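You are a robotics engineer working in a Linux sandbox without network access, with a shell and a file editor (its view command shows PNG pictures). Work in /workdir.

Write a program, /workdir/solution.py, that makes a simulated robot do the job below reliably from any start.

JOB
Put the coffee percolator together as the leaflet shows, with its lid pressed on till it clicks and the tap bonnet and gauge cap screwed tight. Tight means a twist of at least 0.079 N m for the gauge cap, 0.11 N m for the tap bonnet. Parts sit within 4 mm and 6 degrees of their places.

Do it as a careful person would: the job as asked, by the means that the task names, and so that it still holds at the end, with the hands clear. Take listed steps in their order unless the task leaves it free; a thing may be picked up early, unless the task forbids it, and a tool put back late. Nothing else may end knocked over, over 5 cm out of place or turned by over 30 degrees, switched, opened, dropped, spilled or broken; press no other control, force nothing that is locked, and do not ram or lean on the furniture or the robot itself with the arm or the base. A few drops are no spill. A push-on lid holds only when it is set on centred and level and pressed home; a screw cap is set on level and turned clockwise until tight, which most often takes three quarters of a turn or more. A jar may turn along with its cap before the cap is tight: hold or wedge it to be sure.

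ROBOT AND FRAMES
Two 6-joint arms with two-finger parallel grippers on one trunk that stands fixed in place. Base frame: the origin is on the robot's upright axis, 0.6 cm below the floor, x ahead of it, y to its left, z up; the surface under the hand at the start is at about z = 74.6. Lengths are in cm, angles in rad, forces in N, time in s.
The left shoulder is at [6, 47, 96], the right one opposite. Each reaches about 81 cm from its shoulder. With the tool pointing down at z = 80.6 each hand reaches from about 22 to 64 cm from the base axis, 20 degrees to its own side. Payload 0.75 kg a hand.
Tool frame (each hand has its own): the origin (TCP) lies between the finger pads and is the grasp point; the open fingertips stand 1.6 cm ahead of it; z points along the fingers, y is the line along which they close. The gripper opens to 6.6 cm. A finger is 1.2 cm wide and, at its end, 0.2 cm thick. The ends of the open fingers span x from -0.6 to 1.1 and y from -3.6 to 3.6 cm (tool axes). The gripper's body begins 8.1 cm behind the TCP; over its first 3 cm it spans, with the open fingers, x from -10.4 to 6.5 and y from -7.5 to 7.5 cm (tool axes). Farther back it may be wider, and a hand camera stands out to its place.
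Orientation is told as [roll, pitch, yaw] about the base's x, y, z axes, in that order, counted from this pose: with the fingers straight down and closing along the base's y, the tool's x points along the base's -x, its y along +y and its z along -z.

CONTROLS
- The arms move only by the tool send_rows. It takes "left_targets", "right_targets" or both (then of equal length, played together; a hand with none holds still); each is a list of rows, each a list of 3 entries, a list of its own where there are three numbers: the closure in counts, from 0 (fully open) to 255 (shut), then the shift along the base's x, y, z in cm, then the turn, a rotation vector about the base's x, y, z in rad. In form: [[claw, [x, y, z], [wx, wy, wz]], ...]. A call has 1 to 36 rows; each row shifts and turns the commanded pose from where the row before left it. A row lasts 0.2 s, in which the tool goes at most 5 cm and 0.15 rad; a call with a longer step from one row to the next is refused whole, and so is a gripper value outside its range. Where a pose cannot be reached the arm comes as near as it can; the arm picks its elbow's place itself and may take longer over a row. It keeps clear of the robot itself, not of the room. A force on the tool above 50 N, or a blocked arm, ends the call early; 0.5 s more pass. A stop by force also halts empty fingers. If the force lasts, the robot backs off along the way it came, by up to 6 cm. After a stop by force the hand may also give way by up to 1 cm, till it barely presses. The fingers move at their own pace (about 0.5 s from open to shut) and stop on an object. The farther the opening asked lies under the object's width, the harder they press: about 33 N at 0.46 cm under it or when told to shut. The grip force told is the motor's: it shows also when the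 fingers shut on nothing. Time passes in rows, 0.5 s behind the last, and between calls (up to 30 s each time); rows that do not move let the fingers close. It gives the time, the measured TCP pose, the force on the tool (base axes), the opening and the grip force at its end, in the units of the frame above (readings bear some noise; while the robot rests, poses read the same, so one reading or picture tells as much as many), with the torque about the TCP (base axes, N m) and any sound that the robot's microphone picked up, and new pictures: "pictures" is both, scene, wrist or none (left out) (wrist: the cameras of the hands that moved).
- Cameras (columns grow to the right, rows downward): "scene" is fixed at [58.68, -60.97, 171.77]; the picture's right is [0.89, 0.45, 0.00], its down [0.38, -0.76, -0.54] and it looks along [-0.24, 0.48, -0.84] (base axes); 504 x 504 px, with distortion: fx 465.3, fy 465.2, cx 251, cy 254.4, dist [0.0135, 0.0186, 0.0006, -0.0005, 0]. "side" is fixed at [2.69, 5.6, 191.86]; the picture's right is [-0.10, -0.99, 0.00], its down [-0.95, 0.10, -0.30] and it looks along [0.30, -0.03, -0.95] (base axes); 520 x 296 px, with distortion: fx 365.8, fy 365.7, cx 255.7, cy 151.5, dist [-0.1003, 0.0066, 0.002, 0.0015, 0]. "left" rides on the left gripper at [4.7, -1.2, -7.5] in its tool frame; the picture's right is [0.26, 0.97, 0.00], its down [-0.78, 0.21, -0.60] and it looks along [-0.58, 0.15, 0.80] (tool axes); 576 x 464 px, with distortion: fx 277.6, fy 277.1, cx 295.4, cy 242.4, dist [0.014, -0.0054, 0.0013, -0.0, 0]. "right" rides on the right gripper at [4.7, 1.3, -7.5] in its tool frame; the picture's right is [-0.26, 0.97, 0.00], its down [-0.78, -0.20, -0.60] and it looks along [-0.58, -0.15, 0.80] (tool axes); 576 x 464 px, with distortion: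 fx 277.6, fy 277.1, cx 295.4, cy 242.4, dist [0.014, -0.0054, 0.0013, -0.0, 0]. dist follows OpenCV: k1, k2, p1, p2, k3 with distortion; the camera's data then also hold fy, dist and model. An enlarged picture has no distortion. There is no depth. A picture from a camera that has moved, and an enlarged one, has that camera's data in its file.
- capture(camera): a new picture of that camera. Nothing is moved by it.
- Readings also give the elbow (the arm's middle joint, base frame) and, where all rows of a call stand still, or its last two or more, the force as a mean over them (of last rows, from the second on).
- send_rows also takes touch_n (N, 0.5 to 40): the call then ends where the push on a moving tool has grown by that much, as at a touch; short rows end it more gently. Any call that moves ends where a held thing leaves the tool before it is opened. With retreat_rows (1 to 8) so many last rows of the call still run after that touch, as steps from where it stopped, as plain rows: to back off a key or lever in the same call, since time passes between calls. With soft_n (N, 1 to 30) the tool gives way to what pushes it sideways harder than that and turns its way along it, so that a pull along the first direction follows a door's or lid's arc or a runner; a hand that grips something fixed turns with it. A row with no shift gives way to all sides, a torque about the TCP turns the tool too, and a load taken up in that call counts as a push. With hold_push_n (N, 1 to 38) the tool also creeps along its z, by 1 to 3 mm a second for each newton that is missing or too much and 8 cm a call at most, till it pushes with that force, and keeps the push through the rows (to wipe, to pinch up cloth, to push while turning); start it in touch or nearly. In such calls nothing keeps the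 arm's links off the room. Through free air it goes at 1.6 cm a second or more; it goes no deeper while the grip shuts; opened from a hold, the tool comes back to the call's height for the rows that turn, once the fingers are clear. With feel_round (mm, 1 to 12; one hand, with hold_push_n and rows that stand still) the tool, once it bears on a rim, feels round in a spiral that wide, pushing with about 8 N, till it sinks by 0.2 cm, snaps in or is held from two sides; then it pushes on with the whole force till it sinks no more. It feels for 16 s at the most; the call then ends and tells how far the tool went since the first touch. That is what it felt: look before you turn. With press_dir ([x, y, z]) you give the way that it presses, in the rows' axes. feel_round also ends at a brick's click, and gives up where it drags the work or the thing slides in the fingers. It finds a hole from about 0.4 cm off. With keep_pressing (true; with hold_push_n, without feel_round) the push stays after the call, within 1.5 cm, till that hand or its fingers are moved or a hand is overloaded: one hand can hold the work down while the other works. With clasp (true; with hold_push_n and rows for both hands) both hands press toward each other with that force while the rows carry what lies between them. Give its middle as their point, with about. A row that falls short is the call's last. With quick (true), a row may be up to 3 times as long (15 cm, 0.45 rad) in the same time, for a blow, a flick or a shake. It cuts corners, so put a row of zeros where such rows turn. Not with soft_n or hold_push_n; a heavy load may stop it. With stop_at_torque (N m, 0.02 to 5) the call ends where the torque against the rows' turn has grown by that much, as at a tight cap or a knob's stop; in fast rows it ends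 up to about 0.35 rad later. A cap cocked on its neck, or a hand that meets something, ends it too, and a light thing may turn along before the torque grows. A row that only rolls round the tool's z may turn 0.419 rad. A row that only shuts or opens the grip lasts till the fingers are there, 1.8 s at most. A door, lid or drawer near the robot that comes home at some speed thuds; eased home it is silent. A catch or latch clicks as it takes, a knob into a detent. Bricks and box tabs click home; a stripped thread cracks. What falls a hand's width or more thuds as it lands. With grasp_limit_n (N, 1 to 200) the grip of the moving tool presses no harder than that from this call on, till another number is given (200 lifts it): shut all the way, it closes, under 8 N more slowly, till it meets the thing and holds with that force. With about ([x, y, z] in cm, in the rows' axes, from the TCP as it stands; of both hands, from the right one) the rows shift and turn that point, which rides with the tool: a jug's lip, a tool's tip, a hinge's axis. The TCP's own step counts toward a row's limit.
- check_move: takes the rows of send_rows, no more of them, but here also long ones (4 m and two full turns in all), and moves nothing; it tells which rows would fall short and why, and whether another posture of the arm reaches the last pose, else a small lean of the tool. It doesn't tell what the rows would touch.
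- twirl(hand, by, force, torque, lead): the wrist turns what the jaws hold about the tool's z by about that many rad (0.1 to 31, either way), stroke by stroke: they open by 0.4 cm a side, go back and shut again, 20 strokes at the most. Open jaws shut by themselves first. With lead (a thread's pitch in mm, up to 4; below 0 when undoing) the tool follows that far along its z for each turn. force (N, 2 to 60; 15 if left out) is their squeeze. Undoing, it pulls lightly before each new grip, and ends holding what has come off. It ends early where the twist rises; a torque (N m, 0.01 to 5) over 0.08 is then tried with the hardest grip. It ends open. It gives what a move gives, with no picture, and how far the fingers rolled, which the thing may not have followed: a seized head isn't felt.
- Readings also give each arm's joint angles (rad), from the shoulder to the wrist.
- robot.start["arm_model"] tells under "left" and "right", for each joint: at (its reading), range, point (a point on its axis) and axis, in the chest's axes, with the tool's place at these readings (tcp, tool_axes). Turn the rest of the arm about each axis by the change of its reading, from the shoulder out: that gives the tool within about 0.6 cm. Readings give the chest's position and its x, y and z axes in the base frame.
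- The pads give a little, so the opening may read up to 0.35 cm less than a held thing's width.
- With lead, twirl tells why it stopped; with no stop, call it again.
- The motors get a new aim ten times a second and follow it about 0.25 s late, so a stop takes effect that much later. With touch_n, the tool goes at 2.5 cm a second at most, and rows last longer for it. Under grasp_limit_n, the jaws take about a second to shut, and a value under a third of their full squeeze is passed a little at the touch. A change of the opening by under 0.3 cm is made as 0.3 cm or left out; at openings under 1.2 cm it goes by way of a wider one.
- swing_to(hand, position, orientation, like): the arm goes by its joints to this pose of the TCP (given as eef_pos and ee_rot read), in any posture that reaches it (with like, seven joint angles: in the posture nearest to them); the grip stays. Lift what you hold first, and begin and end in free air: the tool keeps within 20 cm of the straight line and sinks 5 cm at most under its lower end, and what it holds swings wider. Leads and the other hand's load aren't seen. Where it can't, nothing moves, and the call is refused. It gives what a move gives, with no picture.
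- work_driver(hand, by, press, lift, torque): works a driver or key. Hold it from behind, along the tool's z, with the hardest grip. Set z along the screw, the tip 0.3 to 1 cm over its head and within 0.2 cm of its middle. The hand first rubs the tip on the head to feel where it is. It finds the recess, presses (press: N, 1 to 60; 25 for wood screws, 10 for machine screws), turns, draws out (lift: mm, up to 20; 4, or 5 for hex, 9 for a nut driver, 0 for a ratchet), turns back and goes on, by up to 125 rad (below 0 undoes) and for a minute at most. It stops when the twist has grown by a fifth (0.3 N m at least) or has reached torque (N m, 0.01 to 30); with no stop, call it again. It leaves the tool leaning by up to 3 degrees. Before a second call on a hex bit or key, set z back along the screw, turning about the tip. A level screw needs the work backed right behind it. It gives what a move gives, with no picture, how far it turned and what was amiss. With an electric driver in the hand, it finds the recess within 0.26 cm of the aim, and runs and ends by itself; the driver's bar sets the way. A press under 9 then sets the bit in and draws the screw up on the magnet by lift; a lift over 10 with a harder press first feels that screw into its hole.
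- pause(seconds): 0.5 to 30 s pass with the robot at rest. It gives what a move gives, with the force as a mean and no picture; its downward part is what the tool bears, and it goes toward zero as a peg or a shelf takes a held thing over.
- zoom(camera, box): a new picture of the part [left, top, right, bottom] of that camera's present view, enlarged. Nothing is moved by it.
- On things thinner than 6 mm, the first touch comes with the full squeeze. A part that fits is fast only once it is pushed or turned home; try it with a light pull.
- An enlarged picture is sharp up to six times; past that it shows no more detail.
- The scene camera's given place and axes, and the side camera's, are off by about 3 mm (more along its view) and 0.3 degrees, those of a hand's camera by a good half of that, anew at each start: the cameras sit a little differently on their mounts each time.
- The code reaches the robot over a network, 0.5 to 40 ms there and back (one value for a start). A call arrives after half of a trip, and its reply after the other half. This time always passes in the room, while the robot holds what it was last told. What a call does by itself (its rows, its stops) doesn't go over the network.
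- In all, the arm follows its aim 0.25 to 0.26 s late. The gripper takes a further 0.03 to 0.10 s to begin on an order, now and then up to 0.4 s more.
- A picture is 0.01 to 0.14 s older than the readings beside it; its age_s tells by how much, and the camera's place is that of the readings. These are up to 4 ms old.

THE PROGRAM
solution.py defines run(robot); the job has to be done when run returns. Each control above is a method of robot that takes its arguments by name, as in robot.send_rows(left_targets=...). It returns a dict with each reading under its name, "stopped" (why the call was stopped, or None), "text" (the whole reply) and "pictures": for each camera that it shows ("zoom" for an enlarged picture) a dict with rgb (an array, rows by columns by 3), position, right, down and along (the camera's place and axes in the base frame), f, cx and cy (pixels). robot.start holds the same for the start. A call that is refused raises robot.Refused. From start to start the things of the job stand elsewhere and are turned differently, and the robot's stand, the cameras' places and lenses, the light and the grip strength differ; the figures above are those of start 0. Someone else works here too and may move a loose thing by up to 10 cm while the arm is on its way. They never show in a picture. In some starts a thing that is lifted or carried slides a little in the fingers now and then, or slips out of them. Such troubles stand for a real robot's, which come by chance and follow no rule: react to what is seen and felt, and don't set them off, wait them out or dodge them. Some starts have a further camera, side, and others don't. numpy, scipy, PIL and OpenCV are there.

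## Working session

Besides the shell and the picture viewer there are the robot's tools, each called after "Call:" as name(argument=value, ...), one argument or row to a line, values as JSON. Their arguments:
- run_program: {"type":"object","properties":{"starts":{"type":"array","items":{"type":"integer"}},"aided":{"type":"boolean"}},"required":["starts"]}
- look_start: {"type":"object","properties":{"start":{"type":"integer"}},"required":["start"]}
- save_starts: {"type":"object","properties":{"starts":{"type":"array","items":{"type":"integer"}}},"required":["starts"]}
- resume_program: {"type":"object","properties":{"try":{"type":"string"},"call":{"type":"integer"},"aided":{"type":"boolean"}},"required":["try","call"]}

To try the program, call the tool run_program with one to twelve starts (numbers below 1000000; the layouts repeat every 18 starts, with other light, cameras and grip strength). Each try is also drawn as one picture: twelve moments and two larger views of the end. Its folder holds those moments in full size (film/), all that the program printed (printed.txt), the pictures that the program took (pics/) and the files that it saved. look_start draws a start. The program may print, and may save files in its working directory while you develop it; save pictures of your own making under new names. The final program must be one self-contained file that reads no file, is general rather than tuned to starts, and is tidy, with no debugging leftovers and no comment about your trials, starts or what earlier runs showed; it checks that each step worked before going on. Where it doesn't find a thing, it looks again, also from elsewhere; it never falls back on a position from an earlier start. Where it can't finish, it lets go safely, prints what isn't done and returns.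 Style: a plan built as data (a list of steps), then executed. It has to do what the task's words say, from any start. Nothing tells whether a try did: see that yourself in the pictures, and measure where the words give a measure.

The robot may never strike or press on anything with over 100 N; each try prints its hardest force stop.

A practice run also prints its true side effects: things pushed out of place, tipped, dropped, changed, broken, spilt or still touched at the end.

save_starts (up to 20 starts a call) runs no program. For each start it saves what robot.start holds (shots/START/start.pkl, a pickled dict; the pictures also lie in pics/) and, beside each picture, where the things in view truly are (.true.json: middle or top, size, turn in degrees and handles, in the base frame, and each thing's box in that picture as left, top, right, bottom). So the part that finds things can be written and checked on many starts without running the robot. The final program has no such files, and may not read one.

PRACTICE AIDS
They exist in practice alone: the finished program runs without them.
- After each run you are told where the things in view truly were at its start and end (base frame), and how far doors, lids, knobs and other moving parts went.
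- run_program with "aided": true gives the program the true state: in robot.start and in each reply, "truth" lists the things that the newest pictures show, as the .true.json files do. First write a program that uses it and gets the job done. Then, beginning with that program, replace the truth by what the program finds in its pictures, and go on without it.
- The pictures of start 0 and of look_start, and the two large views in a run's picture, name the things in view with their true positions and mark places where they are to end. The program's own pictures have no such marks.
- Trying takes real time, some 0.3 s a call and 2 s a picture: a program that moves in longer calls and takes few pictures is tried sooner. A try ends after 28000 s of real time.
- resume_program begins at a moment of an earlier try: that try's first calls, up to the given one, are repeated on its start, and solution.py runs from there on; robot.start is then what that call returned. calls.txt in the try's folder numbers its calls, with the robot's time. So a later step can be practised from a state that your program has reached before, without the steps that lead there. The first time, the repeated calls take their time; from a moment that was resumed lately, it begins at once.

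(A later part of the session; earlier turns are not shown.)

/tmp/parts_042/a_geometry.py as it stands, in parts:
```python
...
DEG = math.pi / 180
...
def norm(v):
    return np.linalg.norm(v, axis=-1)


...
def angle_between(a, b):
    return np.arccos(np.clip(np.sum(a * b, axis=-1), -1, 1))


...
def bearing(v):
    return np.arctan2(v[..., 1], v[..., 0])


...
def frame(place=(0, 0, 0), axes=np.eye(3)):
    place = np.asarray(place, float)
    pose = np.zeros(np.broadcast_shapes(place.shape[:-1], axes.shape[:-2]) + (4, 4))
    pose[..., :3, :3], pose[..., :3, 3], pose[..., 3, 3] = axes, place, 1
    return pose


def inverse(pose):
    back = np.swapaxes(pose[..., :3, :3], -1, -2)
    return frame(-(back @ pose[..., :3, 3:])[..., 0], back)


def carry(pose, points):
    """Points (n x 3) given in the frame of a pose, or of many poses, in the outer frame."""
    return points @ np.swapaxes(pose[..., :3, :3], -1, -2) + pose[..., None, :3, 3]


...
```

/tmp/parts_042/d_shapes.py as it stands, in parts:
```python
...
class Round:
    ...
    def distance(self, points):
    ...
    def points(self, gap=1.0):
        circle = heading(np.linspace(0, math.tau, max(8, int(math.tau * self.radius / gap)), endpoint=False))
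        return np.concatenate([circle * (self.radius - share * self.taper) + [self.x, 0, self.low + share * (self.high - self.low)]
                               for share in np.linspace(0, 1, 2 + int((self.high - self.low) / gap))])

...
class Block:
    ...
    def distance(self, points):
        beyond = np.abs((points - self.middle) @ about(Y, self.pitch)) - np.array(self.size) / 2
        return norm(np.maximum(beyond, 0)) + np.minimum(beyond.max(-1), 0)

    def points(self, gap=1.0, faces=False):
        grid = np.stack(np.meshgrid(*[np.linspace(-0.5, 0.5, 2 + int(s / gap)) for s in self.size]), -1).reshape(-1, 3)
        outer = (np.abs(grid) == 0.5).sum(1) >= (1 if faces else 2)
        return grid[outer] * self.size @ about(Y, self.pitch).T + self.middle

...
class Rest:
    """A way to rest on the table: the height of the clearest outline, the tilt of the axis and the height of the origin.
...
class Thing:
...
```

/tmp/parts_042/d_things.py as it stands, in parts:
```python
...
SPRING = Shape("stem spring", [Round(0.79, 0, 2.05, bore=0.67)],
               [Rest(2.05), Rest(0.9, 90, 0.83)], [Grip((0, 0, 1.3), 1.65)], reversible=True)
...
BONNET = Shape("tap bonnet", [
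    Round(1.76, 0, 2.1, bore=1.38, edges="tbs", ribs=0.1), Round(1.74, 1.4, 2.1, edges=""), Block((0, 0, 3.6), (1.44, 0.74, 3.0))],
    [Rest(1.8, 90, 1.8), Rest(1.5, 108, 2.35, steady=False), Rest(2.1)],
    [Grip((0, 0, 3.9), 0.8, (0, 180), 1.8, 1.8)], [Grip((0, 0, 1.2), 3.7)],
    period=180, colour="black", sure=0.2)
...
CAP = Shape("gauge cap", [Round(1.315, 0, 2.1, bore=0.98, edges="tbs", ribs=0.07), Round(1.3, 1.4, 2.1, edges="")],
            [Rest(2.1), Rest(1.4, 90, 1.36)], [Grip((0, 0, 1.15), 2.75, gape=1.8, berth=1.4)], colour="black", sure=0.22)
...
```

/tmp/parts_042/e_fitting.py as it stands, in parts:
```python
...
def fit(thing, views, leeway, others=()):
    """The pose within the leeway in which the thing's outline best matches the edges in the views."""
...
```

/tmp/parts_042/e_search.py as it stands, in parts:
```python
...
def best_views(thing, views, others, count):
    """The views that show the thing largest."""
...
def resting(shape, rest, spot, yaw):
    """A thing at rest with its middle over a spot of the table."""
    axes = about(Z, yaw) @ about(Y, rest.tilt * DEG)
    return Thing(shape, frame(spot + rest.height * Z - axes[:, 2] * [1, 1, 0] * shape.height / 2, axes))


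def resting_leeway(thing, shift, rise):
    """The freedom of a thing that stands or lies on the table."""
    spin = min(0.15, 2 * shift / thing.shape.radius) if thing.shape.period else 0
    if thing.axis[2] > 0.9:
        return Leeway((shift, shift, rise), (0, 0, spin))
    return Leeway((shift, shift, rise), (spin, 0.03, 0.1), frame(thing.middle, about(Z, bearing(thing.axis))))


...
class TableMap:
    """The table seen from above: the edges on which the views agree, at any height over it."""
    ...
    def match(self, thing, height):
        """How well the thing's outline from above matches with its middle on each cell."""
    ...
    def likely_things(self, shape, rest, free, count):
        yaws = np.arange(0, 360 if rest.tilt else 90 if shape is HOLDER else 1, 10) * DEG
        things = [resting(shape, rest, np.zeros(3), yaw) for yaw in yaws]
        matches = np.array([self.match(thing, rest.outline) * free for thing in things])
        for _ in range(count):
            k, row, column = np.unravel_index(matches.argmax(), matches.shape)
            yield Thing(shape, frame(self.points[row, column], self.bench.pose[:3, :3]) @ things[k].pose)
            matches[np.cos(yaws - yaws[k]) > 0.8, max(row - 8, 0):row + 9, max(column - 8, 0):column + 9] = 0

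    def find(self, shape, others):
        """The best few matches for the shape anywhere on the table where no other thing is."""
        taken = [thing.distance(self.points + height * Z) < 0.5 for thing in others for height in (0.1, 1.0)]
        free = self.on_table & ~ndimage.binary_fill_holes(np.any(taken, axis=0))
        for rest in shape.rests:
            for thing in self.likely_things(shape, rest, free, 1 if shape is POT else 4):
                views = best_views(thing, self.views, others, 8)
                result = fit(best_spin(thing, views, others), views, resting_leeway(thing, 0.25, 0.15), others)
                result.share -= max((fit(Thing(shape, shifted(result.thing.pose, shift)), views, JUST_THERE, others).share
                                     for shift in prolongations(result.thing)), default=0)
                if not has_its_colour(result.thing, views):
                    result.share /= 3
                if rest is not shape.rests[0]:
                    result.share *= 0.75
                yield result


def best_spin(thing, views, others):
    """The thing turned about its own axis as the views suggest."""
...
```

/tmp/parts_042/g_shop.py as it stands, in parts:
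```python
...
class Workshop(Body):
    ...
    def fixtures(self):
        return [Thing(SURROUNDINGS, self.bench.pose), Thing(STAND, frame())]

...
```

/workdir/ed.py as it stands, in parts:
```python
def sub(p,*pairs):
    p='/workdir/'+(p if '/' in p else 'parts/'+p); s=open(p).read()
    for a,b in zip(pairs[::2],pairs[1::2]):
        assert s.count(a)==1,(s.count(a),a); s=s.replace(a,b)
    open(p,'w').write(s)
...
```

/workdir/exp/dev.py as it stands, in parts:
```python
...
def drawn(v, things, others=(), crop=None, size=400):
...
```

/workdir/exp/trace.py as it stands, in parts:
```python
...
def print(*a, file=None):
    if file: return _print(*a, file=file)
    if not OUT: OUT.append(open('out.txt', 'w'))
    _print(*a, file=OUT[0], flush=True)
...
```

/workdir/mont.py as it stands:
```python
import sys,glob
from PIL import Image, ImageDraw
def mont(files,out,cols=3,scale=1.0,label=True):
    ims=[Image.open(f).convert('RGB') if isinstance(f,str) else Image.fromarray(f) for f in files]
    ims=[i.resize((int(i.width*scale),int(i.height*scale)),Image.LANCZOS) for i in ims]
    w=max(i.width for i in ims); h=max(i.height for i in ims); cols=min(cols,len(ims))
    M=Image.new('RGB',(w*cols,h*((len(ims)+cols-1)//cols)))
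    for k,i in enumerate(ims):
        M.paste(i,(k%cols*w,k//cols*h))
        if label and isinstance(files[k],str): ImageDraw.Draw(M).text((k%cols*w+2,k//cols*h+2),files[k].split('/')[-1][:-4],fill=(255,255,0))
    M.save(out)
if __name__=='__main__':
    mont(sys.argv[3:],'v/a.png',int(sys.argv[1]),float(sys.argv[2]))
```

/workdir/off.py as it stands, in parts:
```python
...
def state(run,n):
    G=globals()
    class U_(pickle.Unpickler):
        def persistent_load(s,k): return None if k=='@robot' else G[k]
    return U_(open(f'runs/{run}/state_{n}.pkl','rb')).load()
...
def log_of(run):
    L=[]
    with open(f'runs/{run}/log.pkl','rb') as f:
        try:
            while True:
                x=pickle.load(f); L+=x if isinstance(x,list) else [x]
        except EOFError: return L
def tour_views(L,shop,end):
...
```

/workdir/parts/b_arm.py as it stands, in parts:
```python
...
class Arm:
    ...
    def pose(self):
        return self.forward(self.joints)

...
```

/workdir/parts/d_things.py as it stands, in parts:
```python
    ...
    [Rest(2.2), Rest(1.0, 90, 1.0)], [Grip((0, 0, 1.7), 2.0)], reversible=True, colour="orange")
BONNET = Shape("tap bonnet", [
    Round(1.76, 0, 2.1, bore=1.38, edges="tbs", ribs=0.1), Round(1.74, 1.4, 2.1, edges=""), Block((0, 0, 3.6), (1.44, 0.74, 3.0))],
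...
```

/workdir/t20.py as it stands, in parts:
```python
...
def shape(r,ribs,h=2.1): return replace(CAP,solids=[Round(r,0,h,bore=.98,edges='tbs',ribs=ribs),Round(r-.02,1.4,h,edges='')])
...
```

```bash
cd /workdir && cat parts/b_arm.py; cat exp/dev.py exp/trace.py; cat td4.py td6.py
```

```text
# --------------------------------------------------------------------------- arms

SIDES = ("left", "right")
OPEN = 6.59
JOINT_LOW = np.array([-2.0, -1.5, 0.58, -2.6, 0.2, -2.95])
JOINT_HIGH = np.array([2.0, 1.17, 2.75, 2.6, 2.1, 2.95])
DEAD_BAND = np.array([0.0055, 0.012, 0.007, 0.001, 0.001, 0.002])
STIFFNESS = np.array([150, 150, 320, 35, 35, 35])  # N m / rad
WRIST_FRICTION = 0.06  # N m
MAX_ROWS = 36


class Arm:
    """Kinematics of one arm.

    Its true joint angles are the motors' plus offsets, and its foot sits a little askew; both are calibrated.
    The motors trail their command by the arm's sag, and by the slack that friction or a push takes up.
    """

    def __init__(self, side, start):
        model = start["arm_model"][side]
        points = np.array(model["point"])
        self.side = side
        self.shoulder = points[1] + np.round(start["chest position"], 1)
        self.upper, self.fore = norm(points[3] - points[1]), norm(points[5] - points[3])
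        self.hand = norm(model["tcp"] - points[5])
        self.crank = angle_between(unit(points[3] - points[1]), unit(points[5] - points[3]))
        self.crank = model["at"][3] - self.crank
        self.offsets, self.foot = np.zeros(6), frame()
        self.slack = np.zeros(6)
        self.claw, self.load, self.tried = 0, None, []
        self.lens = {name: start["pictures"][side][name] for name in ("f", "cx", "cy")}
        self.picture_size = np.array(start["pictures"][side]["rgb"].shape[1::-1])
        self.read(start)
        self.command = self.told_angles(frame(start[f"{side}_eef_pos"] + 0.8 * Z, FINGERS_DOWN))
        self.mount = self.told_mount = inverse(self.told_pose(self.motors)) @ camera_pose(start["pictures"][side])

    def read(self, reply):
        value = lambda name: reply[f"{self.side}_{name}"]
        axes = Rotation.from_euler("xyz", value("ee_rot")).as_matrix() @ FINGERS_DOWN
        self.motors = self.told_angles(frame(value("eef_pos"), axes))
        self.force = np.array(reply.get(f"{self.side}_mean force", value("wrist_force")))
        self.torque = np.array(value("ft_torque"))
        self.twist = -self.torque @ axes[:, 2]
        self.opening, self.squeeze = value("gripper_width"), value("finger_force")

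    @property
    def joints(self):
        return self.motors + self.offsets

    @property
    def pose(self):
        return self.forward(self.joints)

    def elbow(self, q):
        lean = q[..., 1, None] + self.crank
        return self.shoulder + self.upper * (heading(q[..., 0]) * np.sin(lean) + Z * np.cos(lean))

    def forward(self, q):
        return self.foot @ self.told_pose(q)

    def solve(self, pose):
        return self.told_angles(inverse(self.foot) @ pose)

    def told_pose(self, q):
        fore = about(Z, q[..., 0]) @ about(Y, q[..., 1] + q[..., 2])
        axes = fore @ about(Z, q[..., 3]) @ about(Y, q[..., 4]) @ about(Z, q[..., 5])
        return frame(self.elbow(q) + self.fore * fore[..., 2] + self.hand * axes[..., 2], axes)

    def told_angles(self, pose):
        wrist = pose[..., :3, 3] - self.hand * pose[..., :3, 2] - self.shoulder
        a, b = self.upper, self.fore
        bend = np.arccos(np.clip((norm(wrist) ** 2 - a * a - b * b) / (2 * a * b), -1, 1))
        lean = np.arctan2(norm(wrist[..., :2]), wrist[..., 2]) - np.arctan2(b * np.sin(bend), a + b * np.cos(bend))
        m = about(Y, -lean - bend) @ about(Z, -bearing(wrist)) @ pose[..., :3, :3]
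        return np.stack([bearing(wrist), lean - self.crank, bend + self.crank,
                         np.arctan2(m[..., 1, 2], m[..., 0, 2]), np.arccos(np.clip(m[..., 2, 2], -1, 1)),
                         np.arctan2(m[..., 2, 1], -m[..., 2, 0])], -1)

    def margin(self, q):
        """How far true joint angles keep inside the joints' working ranges."""
        motors = q - self.offsets
        return np.minimum(motors - JOINT_LOW, JOINT_HIGH - motors).min(-1)

    def nudged(self, q, point, shifts):
        """Joint angles with which the wrist alone shifts a point of the tool frame sideways."""
        places = carry(self.forward(q + 1e-3 * np.eye(7, 6)[[3, 4, 6]]), point[None])[:, 0, :2]
        levers = 1e3 * (places[:2] - places[2])
        return q + shifts[..., :2] @ levers.T @ np.linalg.inv(levers @ levers.T + 4 * np.eye(2)) @ np.eye(6)[3:5]

    def leaning(self, point, force):
        """The lead of the motors' aims with which a point of the tool frame pushes with a force."""
        places = carry(self.forward(self.joints + 1e-3 * np.eye(7, 6)), point[None])[:, 0]
        return 10 * (places[:6] - places[6]) @ force / STIFFNESS

    def trimmed(self, goal, point):
        """Joint angles for a goal; stiff joints that would hardly move stay put, and the wrist makes up for them."""
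        q = self.solve(goal)
        q[:3] = np.where(np.abs(q - self.joints) < 0.004, self.joints, q)[:3]
        return self.nudged(q, point, (carry(goal, point[None]) - carry(self.forward(q), point[None]))[0])

    def set_opening(self, opening):
        self.claw = int(round(255 * (1 - np.clip(opening / OPEN, 0, 1))))

    def changes(self, path):
        """The changes of command that lead through true joint angles, and the lead at their end.

        The command runs ahead of each joint by the dead band of its friction.
        """
        aims, last, lead = [], self.joints, np.clip(self.slack, -DEAD_BAND, DEAD_BAND)
        for q in path:
            step = q - last
            moving = np.abs(step) > 0.002
            lead, last = np.where(moving, np.sign(step) * DEAD_BAND, lead), np.where(moving, q, last)
            aims.append(q + lead)
        return aims - self.joints - self.slack, lead

    def rows(self, changes, rest):
        """Rows that change the command by these angles, split if too long, followed by so many that stand still."""
        poses = self.told_pose(self.command + np.r_[np.zeros((1, 6)), changes])
        shifts = np.diff(poses[:, :3, 3], axis=0)
        turns = rotvec(poses[1:, :3, :3] @ np.swapaxes(poses[:-1, :3, :3], 1, 2))
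        pieces = 1 + np.maximum(norm(shifts) / 4.9, norm(turns) / 0.147).astype(int)
        moving = [[self.claw, (s / n).tolist(), (t / n).tolist()] for s, t, n in zip(shifts, turns, pieces) for _ in range(n)]
        return moving + [[self.claw, [0] * 3, [0] * 3]] * rest

    def count_rows(self, start, end, pace):
        poses = self.forward(np.linspace(start, end, 9))
        shift = norm(np.diff(poses[:, :3, 3], axis=0)).max()
        turn = norm(rotvec(poses[1:, :3, :3] @ np.swapaxes(poses[:-1, :3, :3], 1, 2))).max()
        return 1 + int(max(8 * shift / pace, 8 * turn / 0.1, np.abs(end - start).max() / 0.14))


def camera_pose(picture):
    axes = np.array([picture["right"], picture["down"], picture["along"]]).T
    return frame(picture["position"], Rotation.from_matrix(axes).as_matrix())


class Body:
    """Both arms, moved by way of the robot's controls."""

    def __init__(self, robot):
        self.robot = robot
        self.arms = [Arm(side, robot.start) for side in SIDES]
        self.has_clicked = False

    def call(self, control, **arguments):
        reply = getattr(self.robot, control)(**arguments)
        for arm in self.arms:
            arm.read(reply)
        self.has_clicked |= any(sound in (reply.get("heard") or "") for sound in ("snap", "click"))
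        return reply

    def send(self, changes, rest, **options):
        """Changes the commands of arms row by row; a row that is out of reach is the last."""
        aims = {arm: arm.motors + arm.slack for arm in changes}
        rows = {f"{arm.side}_targets": arm.rows(angles, rest) for arm, angles in changes.items()}
        reply = self.call("send_rows", **rows, **options)
        fell_short = re.search(r"(\w+ hand out of reach)\D*(\d+)", reply["text"])
        for arm, angles in changes.items():
            change = angles[:fell_short and int(fell_short[2])][-1]
            if reply["stopped"]:
                arm.command, arm.slack = arm.motors, np.zeros(6)
            else:
                arm.command, arm.slack = arm.command + change, aims[arm] + change - arm.motors
        if fell_short or reply["stopped"] and not ("stop_at_torque" in options and "torque" in reply["stopped"]):
            raise Trouble(reply["stopped"] or fell_short[1])
        return reply

    def play(self, paths, rest=0, touching=False, **options):
        """Moves arms through equally long lists of true joint angles, one row for each.

        In free air, what a joint lags beyond its dead band is sag, which later moves make up for.
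        """
        for arm, path in paths.items():
            if arm.margin(path[-1]) < min(arm.margin(arm.joints) - 0.05, -0.2):
                raise Trouble(f"the goal of the {arm.side} hand is beyond its reach")
        length = len(next(iter(paths.values())))
        for first in range(0, max(length - 1, 1), MAX_ROWS - rest - 1):
            changes, leads, before = {}, {}, {arm: arm.motors for arm in paths}
            for arm, path in paths.items():
                changes[arm], leads[arm] = arm.changes(path[first:first + MAX_ROWS - rest])
            reply = self.send(changes, rest, **options)
            for arm, lead in () if touching else leads.items():
                sliding = (arm.motors - before[arm]) * lead > 0.004 * DEAD_BAND
                arm.slack = np.clip(arm.slack + 0.7 * sliding * (lead - arm.slack), -DEAD_BAND, DEAD_BAND)
        return reply

    def glide(self, arm, goal, pace=1.5, **options):
        """Moves the tool along a straight line."""
        start = arm.pose
        turn = norm(rotvec(goal[:3, :3] @ start[:3, :3].T))
        count = 1 + int(max(norm(goal[:3, 3] - start[:3, 3]) / pace, turn / 0.09))
        return self.play({arm: arm.solve(between(start, goal, np.arange(1, count + 1) / count))}, **options)

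    def settle(self, arm, goal, point, tolerance):
        """Corrects until a point of the tool frame is where the goal has it, and returns by how much it is off.

        Every move ends with some scatter, so a correction goes only part of the way.
        """
        for share in (1, 0.8, 0.6, 0.5, 0.5, 0.5, 0.5, 0.5):
            self.glide(arm, arm.forward(arm.joints + share * (arm.trimmed(goal, point) - arm.joints)), pace=0.6, rest=2)
            miss = (carry(arm.pose, point[None]) - carry(goal, point[None]))[0]
            if share < 1 and norm(miss) > 0.7 or norm(arm.force) > 25:
                raise Trouble(f"something holds the {arm.side} hand {norm(miss):.1f} cm off its goal")
            if norm(miss[:2]) < tolerance and abs(miss[2]) < tolerance + 0.1:
                break
        return miss

    def urge(self, arm, changes, **options):
        """Adds to the motors' command row by row, so that a push that the arm gives is kept."""
        return self.send({arm: changes}, 3, **options)

    def push(self, arm, point, force):
        """Adds so much to the downward push at a point of the tool frame."""
        return self.urge(arm, np.linspace(0, arm.leaning(point, -force * Z), 4 + int(abs(force) / 3))[1:])

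    def roll(self, arm, angle, **options):
        """Turns the last joint alone, keeping any push; returns whether a torque has stopped it."""
        calls = 1 + int(abs(angle) / 3.2)
        changes = np.linspace(0, np.eye(6)[5] * angle / calls, 2 + int(abs(angle) / calls / 0.1))[1:]
        return any(self.urge(arm, changes, **options)["stopped"] for _ in range(calls))

    def stir(self, arm, point, radius):
        """Leads a point of the tool frame round by the wrist, in a spiral that widens and narrows again."""
        shares = np.linspace(0, 1, 33)
        shifts = radius * np.sin(math.pi * shares[:, None] ** 1.5) * heading(4.5 * math.tau * shares)
        return self.urge(arm, arm.nudged(arm.joints, point, shifts) - arm.joints)

    def swing(self, goals, pace=3.0, **options):
        """Moves one arm or both straight through joint space."""
        count = max(arm.count_rows(arm.joints, q, pace) for arm, q in goals.items())
        return self.play({arm: np.linspace(arm.joints, q, count + 1)[1:] for arm, q in goals.items()}, **options)

    def relax(self, arm):
        """Ends any push of the arm."""
        self.play({arm: [arm.joints]}, rest=3, touching=True)

    def grip(self, arm, opening):
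        arm.set_opening(opening)
        self.relax(arm)


import pickle, time, os
np.set_printoptions(linewidth=200, suppress=True, precision=2)
class Logged:
    def __init__(s, robot):
        s._r = robot; s.start = robot.start; s.Refused = robot.Refused; s.log = []; s.base = 0; s.f = open('log.pkl', 'wb'); s.note('start', {}, robot.start)
    def note(s, name, k, r):
        pickle.dump((name, k, r), s.f); s.f.flush(); s.log.append((name, None, {'truth': r.get('truth')}))
    def __getattr__(s, name):
        def f(**k):
            r = getattr(s._r, name)(**k); s.note(name, k, r)
            t = [l for l in r['text'].split('\n') if not l.startswith(('left_', 'right_', 'chest', 'time', 'stops so')) and 'allow a turn' not in l and 'of its own' not in l and l.strip()]
            if t and name not in ('capture', 'zoom'): print('   #%d' % s.n, name, ' / '.join(t)[:260])
            return r
        return f
    @property
    def n(s): return s.base + len(s.log) - 1
    def save(s): s.f.close()
def zoom_on(robot, cam, p, half):
    C = robot.start['pictures'][cam]; H, W = C['rgb'].shape[:2]
    d = carry(inverse(camera_pose(C)), np.array([p]))[0]; q = d[:2] / d[2] * C['f'] + [C['cx'], C['cy']]
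    k = max(W / 12, half * C['f'] / d[2] * W / H)
    return robot.zoom(camera=cam, box=[int(q[0] - k), int(q[1] - k * H / W), int(q[0] + k), int(q[1] + k * H / W)])
def true_things(T):
    out = {}
    for sh in (POT, STEM, SPRING, BASKET, SPREADER, LID, SEAL, BONNET, TUBE, CAP, HOLDER):
        t = T.get(sh.name)
        if not t: continue
        c = np.array(t['centre']); R = about(Z, (t['yaw'] - 90) * DEG)
        if t['tilt'] > 45: R = about(Z, t['yaw'] * DEG) @ about(Y, t['tilt'] * DEG)
        p = c - R[:, 2] * sh.height / 2
        if sh is POT: p = p - R[:, 0] * 5.13
        out[sh] = Thing(sh, frame(p, R))
    return out
TOUR0=[(26,56,104,-50,20),(36,52,106,-10,0),(40,50,108,-90,0),(30,46,116,-40,25),(22,40,98,10,15),(34,38,106,0,-15),(42,34,108,-80,10),(38,30,106,85,-10),(36,26,106,40,0),(22,24,104,0,0),(36,14,100,-50,48),(43,13,106,-35,26),(30,8,104,0,10),(24,10,104,-85,5)]
def tour_pose0(arm,v):
    s=1 if arm.side=='left' else -1
    return frame([v[0],s*v[1],v[2]],about(Z,s*v[3]*DEG)@about(Y,-v[4]*DEG)@FINGERS_DOWN)
def drawn(v, things, others=(), crop=None, size=400):
    im = v.rgb.copy(); S = [Sighting(t, v, [o for o in list(others) + list(things) if o is not t], t.place, np.eye(6)) for t in things]
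    P = np.concatenate([s.pixels for s in S]) if S else np.zeros((0, 2))
    if crop and len(P): c = (P.max(0) + P.min(0)) / 2; h = max((P.max(0) - P.min(0)).max() / 2 * crop, 25)
    else: c = v.size / 2; h = v.size.max() / 2
    k = size / (2 * h); A = np.array([[k, 0, size / 2 - k * c[0]], [0, k, size / 2 - k * c[1]]])
    im[(cv2.morphologyEx(v.free, cv2.MORPH_GRADIENT, np.ones((2, 2))) > 0)] = (0, 120, 255)
    im = cv2.warpAffine(im, A, (size, size), flags=cv2.INTER_CUBIC)
    for s, col in zip(S, [(255, 0, 0), (255, 255, 0), (255, 0, 255)] * 9):
        for p in s.pixels @ A[:, :2].T + A[:, 2]: cv2.circle(im, tuple((p * 16).round().astype(int)), 17, col, -1, cv2.LINE_AA, 4)
    return im

import io, base64, traceback, sys
G = globals()
class P_(pickle.Pickler):
    def persistent_id(s, o):
        if isinstance(o, Logged): return '@robot'
        if isinstance(o, (type, Shape)):
            for k, v in list(G.items()):
                if v is o and (isinstance(o, Shape) or o.__module__ == Shape.__module__): return k
class U_(pickle.Unpickler):
    def persistent_load(s, k): return s.robot if k == '@robot' else G[k]
def dump(x):
    with open('state_%d.pkl' % RB.n, 'wb') as f: P_(f).dump(x)
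FITS = []; SHOP = None
def tr(name):
    for n, k, r in RB.log[::-1]:
        for t in r.get('truth') or []:
            if t['name'] == name: return t
def relt(shape):
    T = {n: tr(n) for n in (POT.name, shape.name)}
    if not all(T.values()): return None
    W = true_things(T); return (inverse(W[POT].pose) @ W[shape].pose)[:3, 3], T[shape.name]['tilt']
_fit = fit
def fit(thing, views, leeway, others=()):
    r = _fit(thing, views, leeway, others); who = [f.name for f in traceback.extract_stack()[:-1] if f.name not in ('fit_firmly', '<genexpr>')][-1]
    if who != 'check_swivel' and (len(views) < 7 or who == 'locate') and (leeway.shifts[0] != 0.04 or r.share < .35):
        print('    #%d fit %s %s share %.2f n %d d %s turn %s' % (RB.n, who, thing.shape.name, r.share, r.expected, r.thing.place - thing.place, rotvec(r.thing.pose[:3, :3] @ thing.pose[:3, :3].T) / DEG))
        cv2.imwrite('fit_%03d_%s.jpg' % (RB.n, thing.shape.name.split()[-1]), np.hstack([drawn(v, [r.thing], others, crop=1.3) for v in views])[..., ::-1])
    return r
_settle = Body.settle
def settle_(s, arm, goal, point, tol):
    n = RB.n; m = _settle(s, arm, goal, point, tol); print('    #%d settle tol %.3f in %d: %s' % (RB.n, tol, RB.n - n, m)); return m
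Body.settle = settle_
_glide = Body.glide
def glide_(s, arm, goal, *a, **k):
    r = _glide(s, arm, goal, *a, **k); who = sys._getframe(1).f_code.co_name
    if who != 'settle':
        p = arm.load.pose if arm.load else frame()
        print('    #%d glide %s miss %s turn %s F %s' % (RB.n, who, (arm.pose @ p - goal @ p)[:3, 3], rotvec(arm.pose[:3, :3] @ goal[:3, :3].T) / DEG, arm.force), ('in pot %s' % (inverse(s.pot.pose) @ arm.pose @ p)[:3, 3]) if arm.load else '')
    return r
Body.glide = glide_
def wrap_(name, after):
    f = G[name]
    def g(*a, **k):
        r = f(*a, **k); after(r, *a); return r
    G[name] = g
wrap_('take_hold', lambda r, shop, plan: print('  #%d hold %s %s pitch %.0f opening %.2f q %s' % (RB.n, plan.arm.side, plan.thing.shape.name, np.arccos(-plan.grasp[2, 2]) / DEG, plan.arm.opening, plan.arm.joints)))
wrap_('check_load', lambda r, shop, arm: print('  #%d load at %s axis %s' % (RB.n, carry(arm.load.pose, np.array([arm.load.grip.place]))[0], arm.load.pose[:3, 2])))
wrap_('find_on_seat', lambda r, shop, arm, seat, near: print('  #%d SEAT %s' % (RB.n, seat.part.name), r and (r.place - part_at(shop, seat, seat.home).place), r and '%.1f' % (angle_between(r.axis, Z) / DEG), 'true', relt(seat.part)))
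wrap_('line_up', lambda r, shop, arm, seat: (dump((shop, STEP, (arm, r))), print('  #%d state lined up' % RB.n)))
wrap_('sink', lambda r, shop, arm, pose, aim, *_: print('  #%d SUNK %s to %.2f aim %.2f off %s' % (RB.n, arm.load.shape.name, r, aim, (held(arm).place - pose[:3, 3])[:2])))
wrap_('calibrate', lambda r, arms, views: print('  met', r, [a.offsets / DEG for a in arms]))
_find = TableMap.find
def find_(s, shape, others):
    R = sorted(_find(s, shape, others), key=lambda r: -r.share); r = R[0]; t = tr(shape.name); w = t and list(true_things({t['name']: t}).values())[0]
    print('  FIND %s %.2f at %s tilt %.0f' % (shape.name, r.share, r.thing.middle, angle_between(r.thing.axis, Z) / DEG), t and 'off %s' % (r.thing.middle - w.middle), 'next %.2f' % max([o.share for o in R if norm(o.thing.middle - r.thing.middle) > 1.5] + [0])); return R
TableMap.find = find_
_urge = Body.urge
def urge_(s, arm, *a, **k):
    try: return _urge(s, arm, *a, **k)
    finally: print('    #%d urge %s F %s T %s' % (RB.n, sys._getframe(1).f_code.co_name, arm.force, arm.torque), 'in pot %s' % (inverse(s.pot.pose) @ arm.pose @ (arm.load.pose if arm.load else frame(1.6 * Z)))[:3, 3], 'lag', (arm.forward(arm.joints + arm.slack) - arm.pose)[:3, 3])
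Body.urge = urge_
def begin(robot):
    global RB, SHOP, STEP
    RB = Logged(robot); extra = None
    if G.get('STATE'):
        u = U_(io.BytesIO(base64.b64decode(STATE))); u.robot = RB; SHOP, STEP, extra = u.load(); RB.base = BASE
        SHOP.__dict__.setdefault('doubted', []); SHOP.pot_slips = G.get('SLIPS', SHOP.__dict__.get('pot_slips', False)); [a.__dict__.setdefault('tried', []) for a in SHOP.arms]
    else: SHOP, STEP = Workshop(RB), 0
    return SHOP, STEP, extra
_survey = Workshop.survey
def survey_(s, doubted=None):
    _survey(s, doubted); dump((s, STEP, None)); print('  #%d state surveyed' % RB.n)
Workshop.survey = survey_
_free = free_hands
def free_hands(shop):
    dump((shop, STEP, 'trouble')); print('  #%d state trouble' % RB.n); _free(shop)
def steps(shop, first, last=99):
    global STEP
    for STEP in range(first, min(last + 1, len(PLAN))):
        print('== #%d step %d %s  cpu %.0f mem %d %s' % (RB.n, STEP, PLAN[STEP][0], time.process_time(), __import__('resource').getrusage(0).ru_maxrss / 1024, time.strftime('%H:%M'))); dump((shop, STEP, None))
        if not attempt(shop, *PLAN[STEP]):
            attempt(shop, *PLAN[-1]); _print('FAILED at step', STEP); break
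    print('== #%d end' % RB.n); dump((shop, STEP + 1, None))
def show_arms(shop):
    for a in shop.arms: print(a.side, a.offsets / DEG)
_print = print; OUT = []
def print(*a, file=None):
    if file: return _print(*a, file=file)
    if not OUT: OUT.append(open('out.txt', 'w'))
    _print(*a, file=OUT[0], flush=True)
def run(robot):
    try: main(*begin(robot))
    except Exception: print(traceback.format_exc()[-500:]); _print('#%d' % RB.n, traceback.format_exc().split('\n')[-2])
    finally: RB.save()
def main(shop, step, extra):
    if extra == 'trouble': free_hands(shop); shop.survey()
    steps(shop, step, G.get('LAST', 99))
import pickle,sys,numpy as np
np.set_printoptions(precision=1,suppress=True,linewidth=200)
run,a,b=sys.argv[1],int(sys.argv[2]),int(sys.argv[3])
f=open(f'runs/{run}/log.pkl','rb')
for n in range(b+1):
    try: name,k,r=pickle.load(f)
    except EOFError: break
    if n<a or name!='send_rows': continue
    s='left' if 'left_targets' in k else 'right'; rows=k[s+'_targets']
    p={t['name']:t for t in r.get('truth') or []}.get('percolator pot')
    print(n,s[0],len(rows),rows[0][0],'d',np.sum([x[1] for x in rows],0),'at',np.array(r[s+'_eef_pos']),'F',np.array(r[s+'_wrist_force']).round(),'w%.1f'%r[s+'_gripper_width'],*(['q',np.array(r[s+'_joint angles'])] if len(sys.argv)>4 else []),*([np.array(p['centre']),p['yaw'],p['tilt']] if p else []))
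import pickle,sys,re,glob,numpy as np
from scipy.spatial.transform import Rotation as R
def log(run):
    f=open(f'{run}/log.pkl','rb')
    while True:
        try: yield pickle.load(f)
        except EOFError: return
def yaw(r,s): y=R.from_euler('xyz',r[s+'_ee_rot']).as_matrix()[:,1]; return np.degrees(np.arctan2(y[1],y[0]))
w=lambda a:(a+180)%360-180
for run in sorted(sum([glob.glob(f'runs/{a}*') for a in sys.argv[1:]],[])):
    holds={int(m[1]):(m[2],m[3],m[4]) for m in re.finditer(r'#(\d+) hold (\w+) percolator pot pitch (\d+) opening ([\d.]+)',open(run+'/out.txt').read())}
    base=int(re.search(r'#(\d+)',open(run+'/out.txt').read())[1]); cur=None; out=[]
    for n,(name,k,r) in enumerate(log(run) if holds else [],base):
        p={t['name']:t for t in r.get('truth') or []}.get('percolator pot')
        if n in holds: cur=holds[n]; s=cur[0]; h0=yaw(r,s); p0=p['yaw']; x0=np.array(r[s+'_eef_pos']); F=T=S=tl=0; continue
        if cur and name=='send_rows':
            rows=k.get(s+'_targets')
            if not rows or rows[0][0]<255: out.append('%s#%d d%.0f hand%.0f pot%.0f sw%.0f F%.0f t%d'%('T' if float(cur[2])<4 else 'H',n,d,h,pp,S,F,tl)); cur=None; continue
            h,pp,d=w(yaw(r,s)-h0),w(p['yaw']-p0),np.linalg.norm(r[s+'_eef_pos']-x0); S=max(S,abs(w(h-pp))); F=max(F,np.linalg.norm(r[s+'_wrist_force'])); tl=max(tl,p['tilt'])
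        if n>max(holds)+40: break
    print(run[14:],' | '.join(out))
```

```bash
cd /workdir && cat > t24.py <<'E'
from off import *
import sys
L=log_of('045_start224')
for n in (434,484):
    shop,_,_=state('045_start224',n)
    views,T=tour_views(L,shop,n)
    t=T.get('tap bonnet'); print(n,t)
    others=[shop.fixtures()[0]]+[v for k,v in shop.things.items() if k not in (BONNET,CAP,SPRING)]
    R=sorted(TableMap(shop.bench,views).find(BONNET,others),key=lambda r:-r.share)
    for r in R[:5]: print('  %.2f'%r.share,r.thing.middle,'tilt %.0f'%(angle_between(r.thing.axis,Z)/DEG),'yaw %.0f'%(bearing(r.thing.axis)/DEG), r.thing.pose[2,:3])
    vs=best_views(R[0].thing,views,others,4)
    cv2.imwrite(f'v/b{n}.png',np.hstack([drawn(v,[R[0].thing],others,crop=1.6,size=300) for v in vs])[...,::-1])
E
python3 t24.py && python3 mont.py 1 1 v/b434.png v/b484.png; python3 td6.py 045
```

```text
434 {'name': 'tap bonnet', 'centre': [37.8, -60.2, 76.0], 'size': [3.6, 3.6, 5.2], 'yaw': 23.0, 'tilt': 115, 'foot_top_z': [73.3, 78.8]}
  0.21 [ 36.93 -59.97  76.43] tilt 87 yaw -71 [0.35 0.94 0.05]
  0.13 [ 36.62 -59.32  77.19] tilt 0 yaw 0 [0. 0. 1.]
  0.12 [ 29.84 -26.28  76.23] tilt 90 yaw 95 [0.16 0.99 0.01]
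  0.12 [ 29.8  -24.12  76.18] tilt 92 yaw -93 [-0.25  0.97 -0.04]
  0.11 [ 36.66 -59.88  76.93] tilt 0 yaw 0 [0. 0. 1.]
484 {'name': 'tap bonnet', 'centre': [37.8, -60.2, 76.0], 'size': [3.6, 3.6, 5.2], 'yaw': 23.0, 'tilt': 115, 'foot_top_z': [73.3, 78.8]}
  0.25 [ 36.91 -60.    76.51] tilt 89 yaw -73 [0.39 0.92 0.02]
  0.15 [ 31.4  -25.49  76.13] tilt 90 yaw 1 [-0.98  0.18  0.  ]
  0.13 [ 36.63 -59.21  77.18] tilt 0 yaw 0 [0. 0. 1.]
  0.12 [ 36.77 -59.68  77.03] tilt 0 yaw 0 [0. 0. 1.]
  0.11 [ 29.64 -24.32  76.06] tilt 91 yaw -99 [-0.    1.   -0.02]
204 T#45 d14 hand50 pot39 sw14 F20 t0 | H#87 d4 hand55 pot37 sw18 F22 t13 | H#160 d7 hand26 pot26 sw7 F25 t32 | T#236 d20 hand65 pot62 sw9 F28 t2 | H#283 d6 hand17 pot10 sw7 F25 t18 | T#358 d21 hand55 pot57 sw6 F25 t2 | T#391 d2 hand0 pot9 sw9 F20 t1 | H#428 d10 hand-14 pot-18 sw5 F31 t20
211 T#49 d14 hand118 pot115 sw3 F7 t0 | T#112 d7 hand-11 pot-11 sw0 F5 t0
220 H#34 d16 hand-81 pot-79 sw2 F7 t0 | H#50 d7 hand-33 pot-32 sw1 F5 t0 | T#316 d10 hand29 pot31 sw2 F8 t0 | H#330 d4 hand10 pot10 sw0 F11 t0 | H#348 d2 hand-27 pot-26 sw1 F3 t1 | T#366 d1 hand-2 pot-2 sw0 F7 t0 | T#413 d25 hand-71 pot-68 sw3 F9 t0 | H#718 d12 hand50 pot49 sw1 F12 t0
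223 T#82 d13 hand-30 pot-33 sw3 F7 t0 | T#227 d24 hand139 pot123 sw16 F6 t0
224 T#28 d13 hand-31 pot-33 sw2 F6 t0 | T#50 d19 hand53 pot51 sw2 F6 t0 | T#70 d15 hand51 pot49 sw2 F4 t0
226 T#28 d7 hand-22 pot-22 sw1 F8 t0 | T#49 d11 hand35 pot32 sw3 F10 t0 | T#72 d9 hand30 pot28 sw2 F8 t0 | T#254 d8 hand37 pot35 sw2 F8 t0 | T#333 d8 hand-19 pot-16 sw3 F10 t0
227 T#43 d12 hand49 pot40 sw9 F8 t0 | T#110 d9 hand-21 pot-19 sw2 F5 t0
228 H#34 d20 hand54 pot52 sw2 F14 t1 | T#255 d9 hand-1 pot-3 sw2 F7 t0
230 T#39 d16 hand59 pot55 sw4 F10 t0 | T#268 d6 hand-11 pot-10 sw1 F9 t0
231 T#27 d1 hand2 pot0 sw2 F12 t0 | H#51 d13 hand41 pot46 sw5 F18 t11 | T#303 d20 hand-11 pot-9 sw3 F14 t0
```

View /workdir/v/a.png

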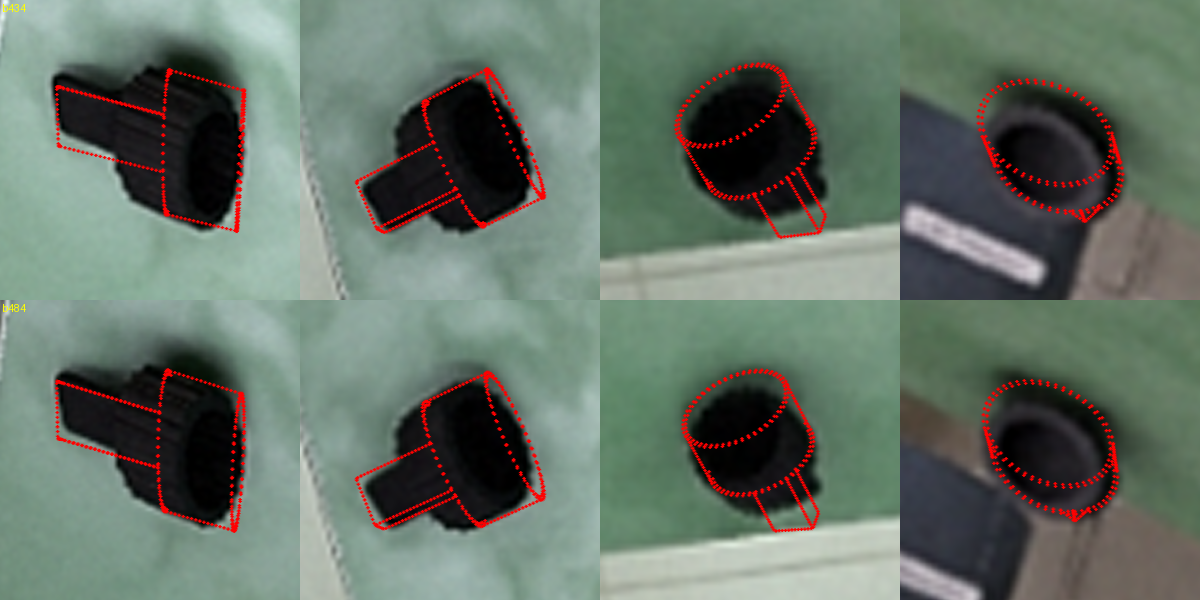

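```bash
cd /workdir && cat > t24.py <<'E'
from off import *
import sys
L=log_of('045_start224')
for n in (434,484,559):
    shop,_,_=state('045_start224',n)
    views,T=tour_views(L,shop,n)
    others=[shop.fixtures()[0]]+[v for k,v in shop.things.items() if k not in (BONNET,CAP,SPRING)]
    tm=TableMap(shop.bench,views); print(n,shop.bench.place, carry(inverse(shop.bench.pose),np.array([[37.8,-60.2,76]])))
    for rest in (Rest(1.5,108,2.35),Rest(1.8,112,2.42),Rest(2.1,112,2.42)):
      for thing in tm.likely_things(BONNET,rest,tm.on_table&~ndimage.binary_fill_holes(np.any([t.distance(tm.points+h*Z)<.5 for t in others for h in (.1,1)],axis=0)),4):
        if norm(thing.middle-[37.8,-60.2,76])>4: continue
        vs=best_views(thing,views,others,8)
        r=fit(best_spin(thing,vs,others),vs,resting_leeway(thing,.25,.15),others)
        print('  ',rest.outline,thing.middle,'yaw %.0f'%(bearing(thing.axis)/DEG),'-> %.2f'%r.share,r.thing.middle,'tilt %.0f'%(angle_between(r.thing.axis,Z)/DEG),'yaw %.0f'%(bearing(r.thing.axis)/DEG), r.thing.pose[2,:3])
E
python3 t24.py; sed -n 1,210p parts/d_shapes.py | grep -n "class Rest" -A14
```

```text
434 [28.13 -4.89 74.58] [[  8.47 -55.51   1.42]]
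   1.8 [ 37.13 -60.2   76.04] yaw -69 -> 0.41 [ 37.09 -60.4   76.17] tilt 113 yaw -68 [-0.01  0.92 -0.4 ]
   2.1 [ 36.16 -61.43  76.04] yaw 121 -> 0.10 [ 35.97 -61.23  76.24] tilt 111 yaw 123 [-0.92  0.17 -0.36]
484 [28.13 -4.89 74.58] [[  8.47 -55.51   1.42]]
   1.8 [ 36.16 -61.43  76.04] yaw 121 -> 0.11 [ 36.08 -61.26  76.08] tilt 111 yaw 120 [ 0.51  0.78 -0.37]
   2.1 [ 35.95 -61.23  76.04] yaw 121 -> 0.11 [ 35.98 -61.07  76.13] tilt 110 yaw 118 [ 0.48  0.81 -0.34]
559 [28.13 -4.89 74.58] [[  8.47 -55.51   1.42]]
   1.8 [ 36.16 -61.63  76.04] yaw 121 -> 0.10 [ 36.05 -61.22  76.12] tilt 112 yaw 130 [-0.92  0.14 -0.37]
   2.1 [ 36.16 -61.43  76.04] yaw 121 -> 0.12 [ 35.85 -60.7   76.15] tilt 109 yaw 119 [ 0.48  0.82 -0.33]
114:class Rest:
115-    """A way to rest on the table: the height of the clearest outline, the tilt of the axis and the height of the origin.
116-
117-    A thing is put down only in a steady way.
118-    """
119-    outline: float
120-    tilt: float = 0.0
121-    height: float = 0.0
122-    steady: bool = True
123-
124-
125-@dataclass(frozen=True)
126-class Grip:
127-    """Where the pads take hold, how wide the thing is there, and the hand's possible turns about z.
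128-
```

```bash
cd /workdir && cat ed.py && python3 - <<'E'
from ed import *
sub('parts/d_things.py','Rest(1.5, 108, 2.35, steady=False)','Rest(1.8, 112, 2.42, steady=False)')
sub('parts/e_search.py','''        things = [resting(shape, rest, np.zeros(3), yaw) for yaw in yaws]
        matches = np.array([self.match(thing, rest.outline) * free for thing in things])
''','''        level = replace(rest, tilt=min(rest.tilt, 90))
        matches = np.array([self.match(resting(shape, level, np.zeros(3), yaw), rest.outline) * free for yaw in yaws])
''','''            yield Thing(shape, frame(self.points[row, column], self.bench.pose[:3, :3]) @ things[k].pose)
''','''            yield resting(shape, rest, self.points[row, column], yaws[k] + bearing(self.bench.pose[:3, 0]))
''','''                if rest is not shape.rests[0]:
''','''                if bool(rest.tilt) != bool(shape.rests[0].tilt):
''')
E
cat > t24.py <<'E'
from off import *
import sys
for run,ns in (('045_start224',(16,434,468,484,527,543,559)),('045_start211',(16,)),('045_start231',(16,))):
  L=log_of(run)
  for n in ns:
    shop,_,_=state(run,n)
    views,T=tour_views(L,shop,n)
    t=T.get('tap bonnet'); print(n,t['centre'],t['tilt'])
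    others=[shop.fixtures()[0]]+[v for k,v in shop.things.items() if k not in (BONNET,CAP,SPRING)]
    R=sorted(TableMap(shop.bench,views).find(BONNET,others),key=lambda r:-r.share)
    for r in R[:3]: print('  %.2f'%r.share,r.thing.middle,'tilt %.0f'%(angle_between(r.thing.axis,Z)/DEG),'yaw %.0f'%(bearing(r.thing.axis)/DEG), r.thing.pose[2,:3])
E
python3 t24.py
```

```text
def sub(p,*pairs):
    p='/workdir/'+(p if '/' in p else 'parts/'+p); s=open(p).read()
    for a,b in zip(pairs[::2],pairs[1::2]):
        assert s.count(a)==1,(s.count(a),a); s=s.replace(a,b)
    open(p,'w').write(s)
def func(p,name,new):
    """replace a top-level def/class or a method"""
    import re
    p='/workdir/'+(p if '/' in p else 'parts/'+p); s=open(p).read()
    m=re.search(r'^( *)(def|class) %s\b'%name,s,re.M); assert m,name
    e=re.compile(r'\n+(?= {0,%d}[^ \n])'%len(m.group(1))).search(s,m.end()); end=e.start() if e else len(s.rstrip('\n'))
    new=new.strip('\n')
    open(p,'w').write(s[:m.start()]+new+s[end:] if new else s[:m.start()]+(s[e.end():] if e else ''))
16 [36.7, -53.6, 76.4] 90
  0.51 [ 36.05 -53.87  76.41] tilt 89 yaw -19 [1.   0.07 0.01]
  0.28 [ 35.92 -53.8   75.82] tilt 106 yaw -19 [ 0.94  0.19 -0.27]
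  0.14 [ 38.08 -54.72  76.27] tilt 89 yaw 170 [0.91 0.41 0.02]
434 [37.8, -60.2, 76.0] 115
  0.41 [ 37.09 -60.4   76.17] tilt 114 yaw -68 [-0.01  0.92 -0.4 ]
  0.21 [ 36.93 -59.97  76.43] tilt 87 yaw -71 [0.35 0.94 0.05]
  0.13 [ 31.63 -25.43  75.79] tilt 108 yaw 6 [-0.57  0.76 -0.3 ]
468 [37.8, -60.2, 76.0] 115
  0.16 [ 31.34 -25.57  76.23] tilt 88 yaw 1 [0.75 0.66 0.04]
  0.15 [ 29.38 -26.81  76.04] tilt 92 yaw 1 [-1.   -0.   -0.04]
  0.15 [ 31.51 -25.57  75.94] tilt 107 yaw 2 [ 0.12  0.95 -0.29]
484 [37.8, -60.2, 76.0] 115
  0.44 [ 37.09 -60.4   76.12] tilt 114 yaw -68 [ 0.    0.91 -0.41]
  0.25 [ 36.91 -60.    76.51] tilt 89 yaw -73 [0.39 0.92 0.02]
  0.15 [ 31.52 -25.52  75.79] tilt 108 yaw 2 [ 0.64  0.71 -0.3 ]
527 [37.8, -60.3, 76.0] 115
  0.41 [ 37.17 -60.56  76.16] tilt 115 yaw -69 [ 0.07  0.91 -0.42]
  0.20 [ 36.98 -60.08  76.43] tilt 86 yaw -71 [0.19 0.98 0.07]
  0.13 [ 31.58 -25.46  75.7 ] tilt 109 yaw 4 [-0.94 -0.08 -0.32]
543 [37.8, -60.3, 76.0] 115
  0.42 [ 37.2  -60.59  76.19] tilt 112 yaw -68 [-0.93  0.09 -0.37]
  0.19 [ 36.98 -60.21  76.35] tilt 88 yaw -73 [0.43 0.9  0.04]
  0.16 [ 31.37 -25.52  76.1 ] tilt 88 yaw 2 [0.56 0.83 0.04]
559 [37.8, -60.3, 76.0] 115
  0.46 [ 37.16 -60.58  76.13] tilt 113 yaw -70 [ 0.02  0.92 -0.39]
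  0.27 [ 37.11 -60.42  76.38] tilt 95 yaw -72 [ 0.39  0.92 -0.09]
  0.15 [ 31.52 -25.54  75.73] tilt 108 yaw 1 [-0.94 -0.14 -0.32]
16 [54.0, -57.0, 76.5] 90
  0.49 [ 53.65 -57.68  76.47] tilt 91 yaw 154 [-1.    0.04 -0.01]
  0.48 [ 53.68 -57.72  76.41] tilt 93 yaw 155 [ 1.    0.08 -0.05]
  0.15 [ 55.26 -58.47  77.7 ] tilt 0 yaw 0 [0. 0. 1.]
16 [49.7, -40.3, 76.3] 90
  0.46 [ 50.65 -39.54  76.42] tilt 91 yaw 172 [-1.    0.02 -0.02]
  0.43 [ 50.71 -39.55  76.34] tilt 93 yaw 172 [-0.99 -0.11 -0.06]
  0.12 [ 52.1  -39.77  77.36] tilt 0 yaw 0 [0. 0. 1.]
```

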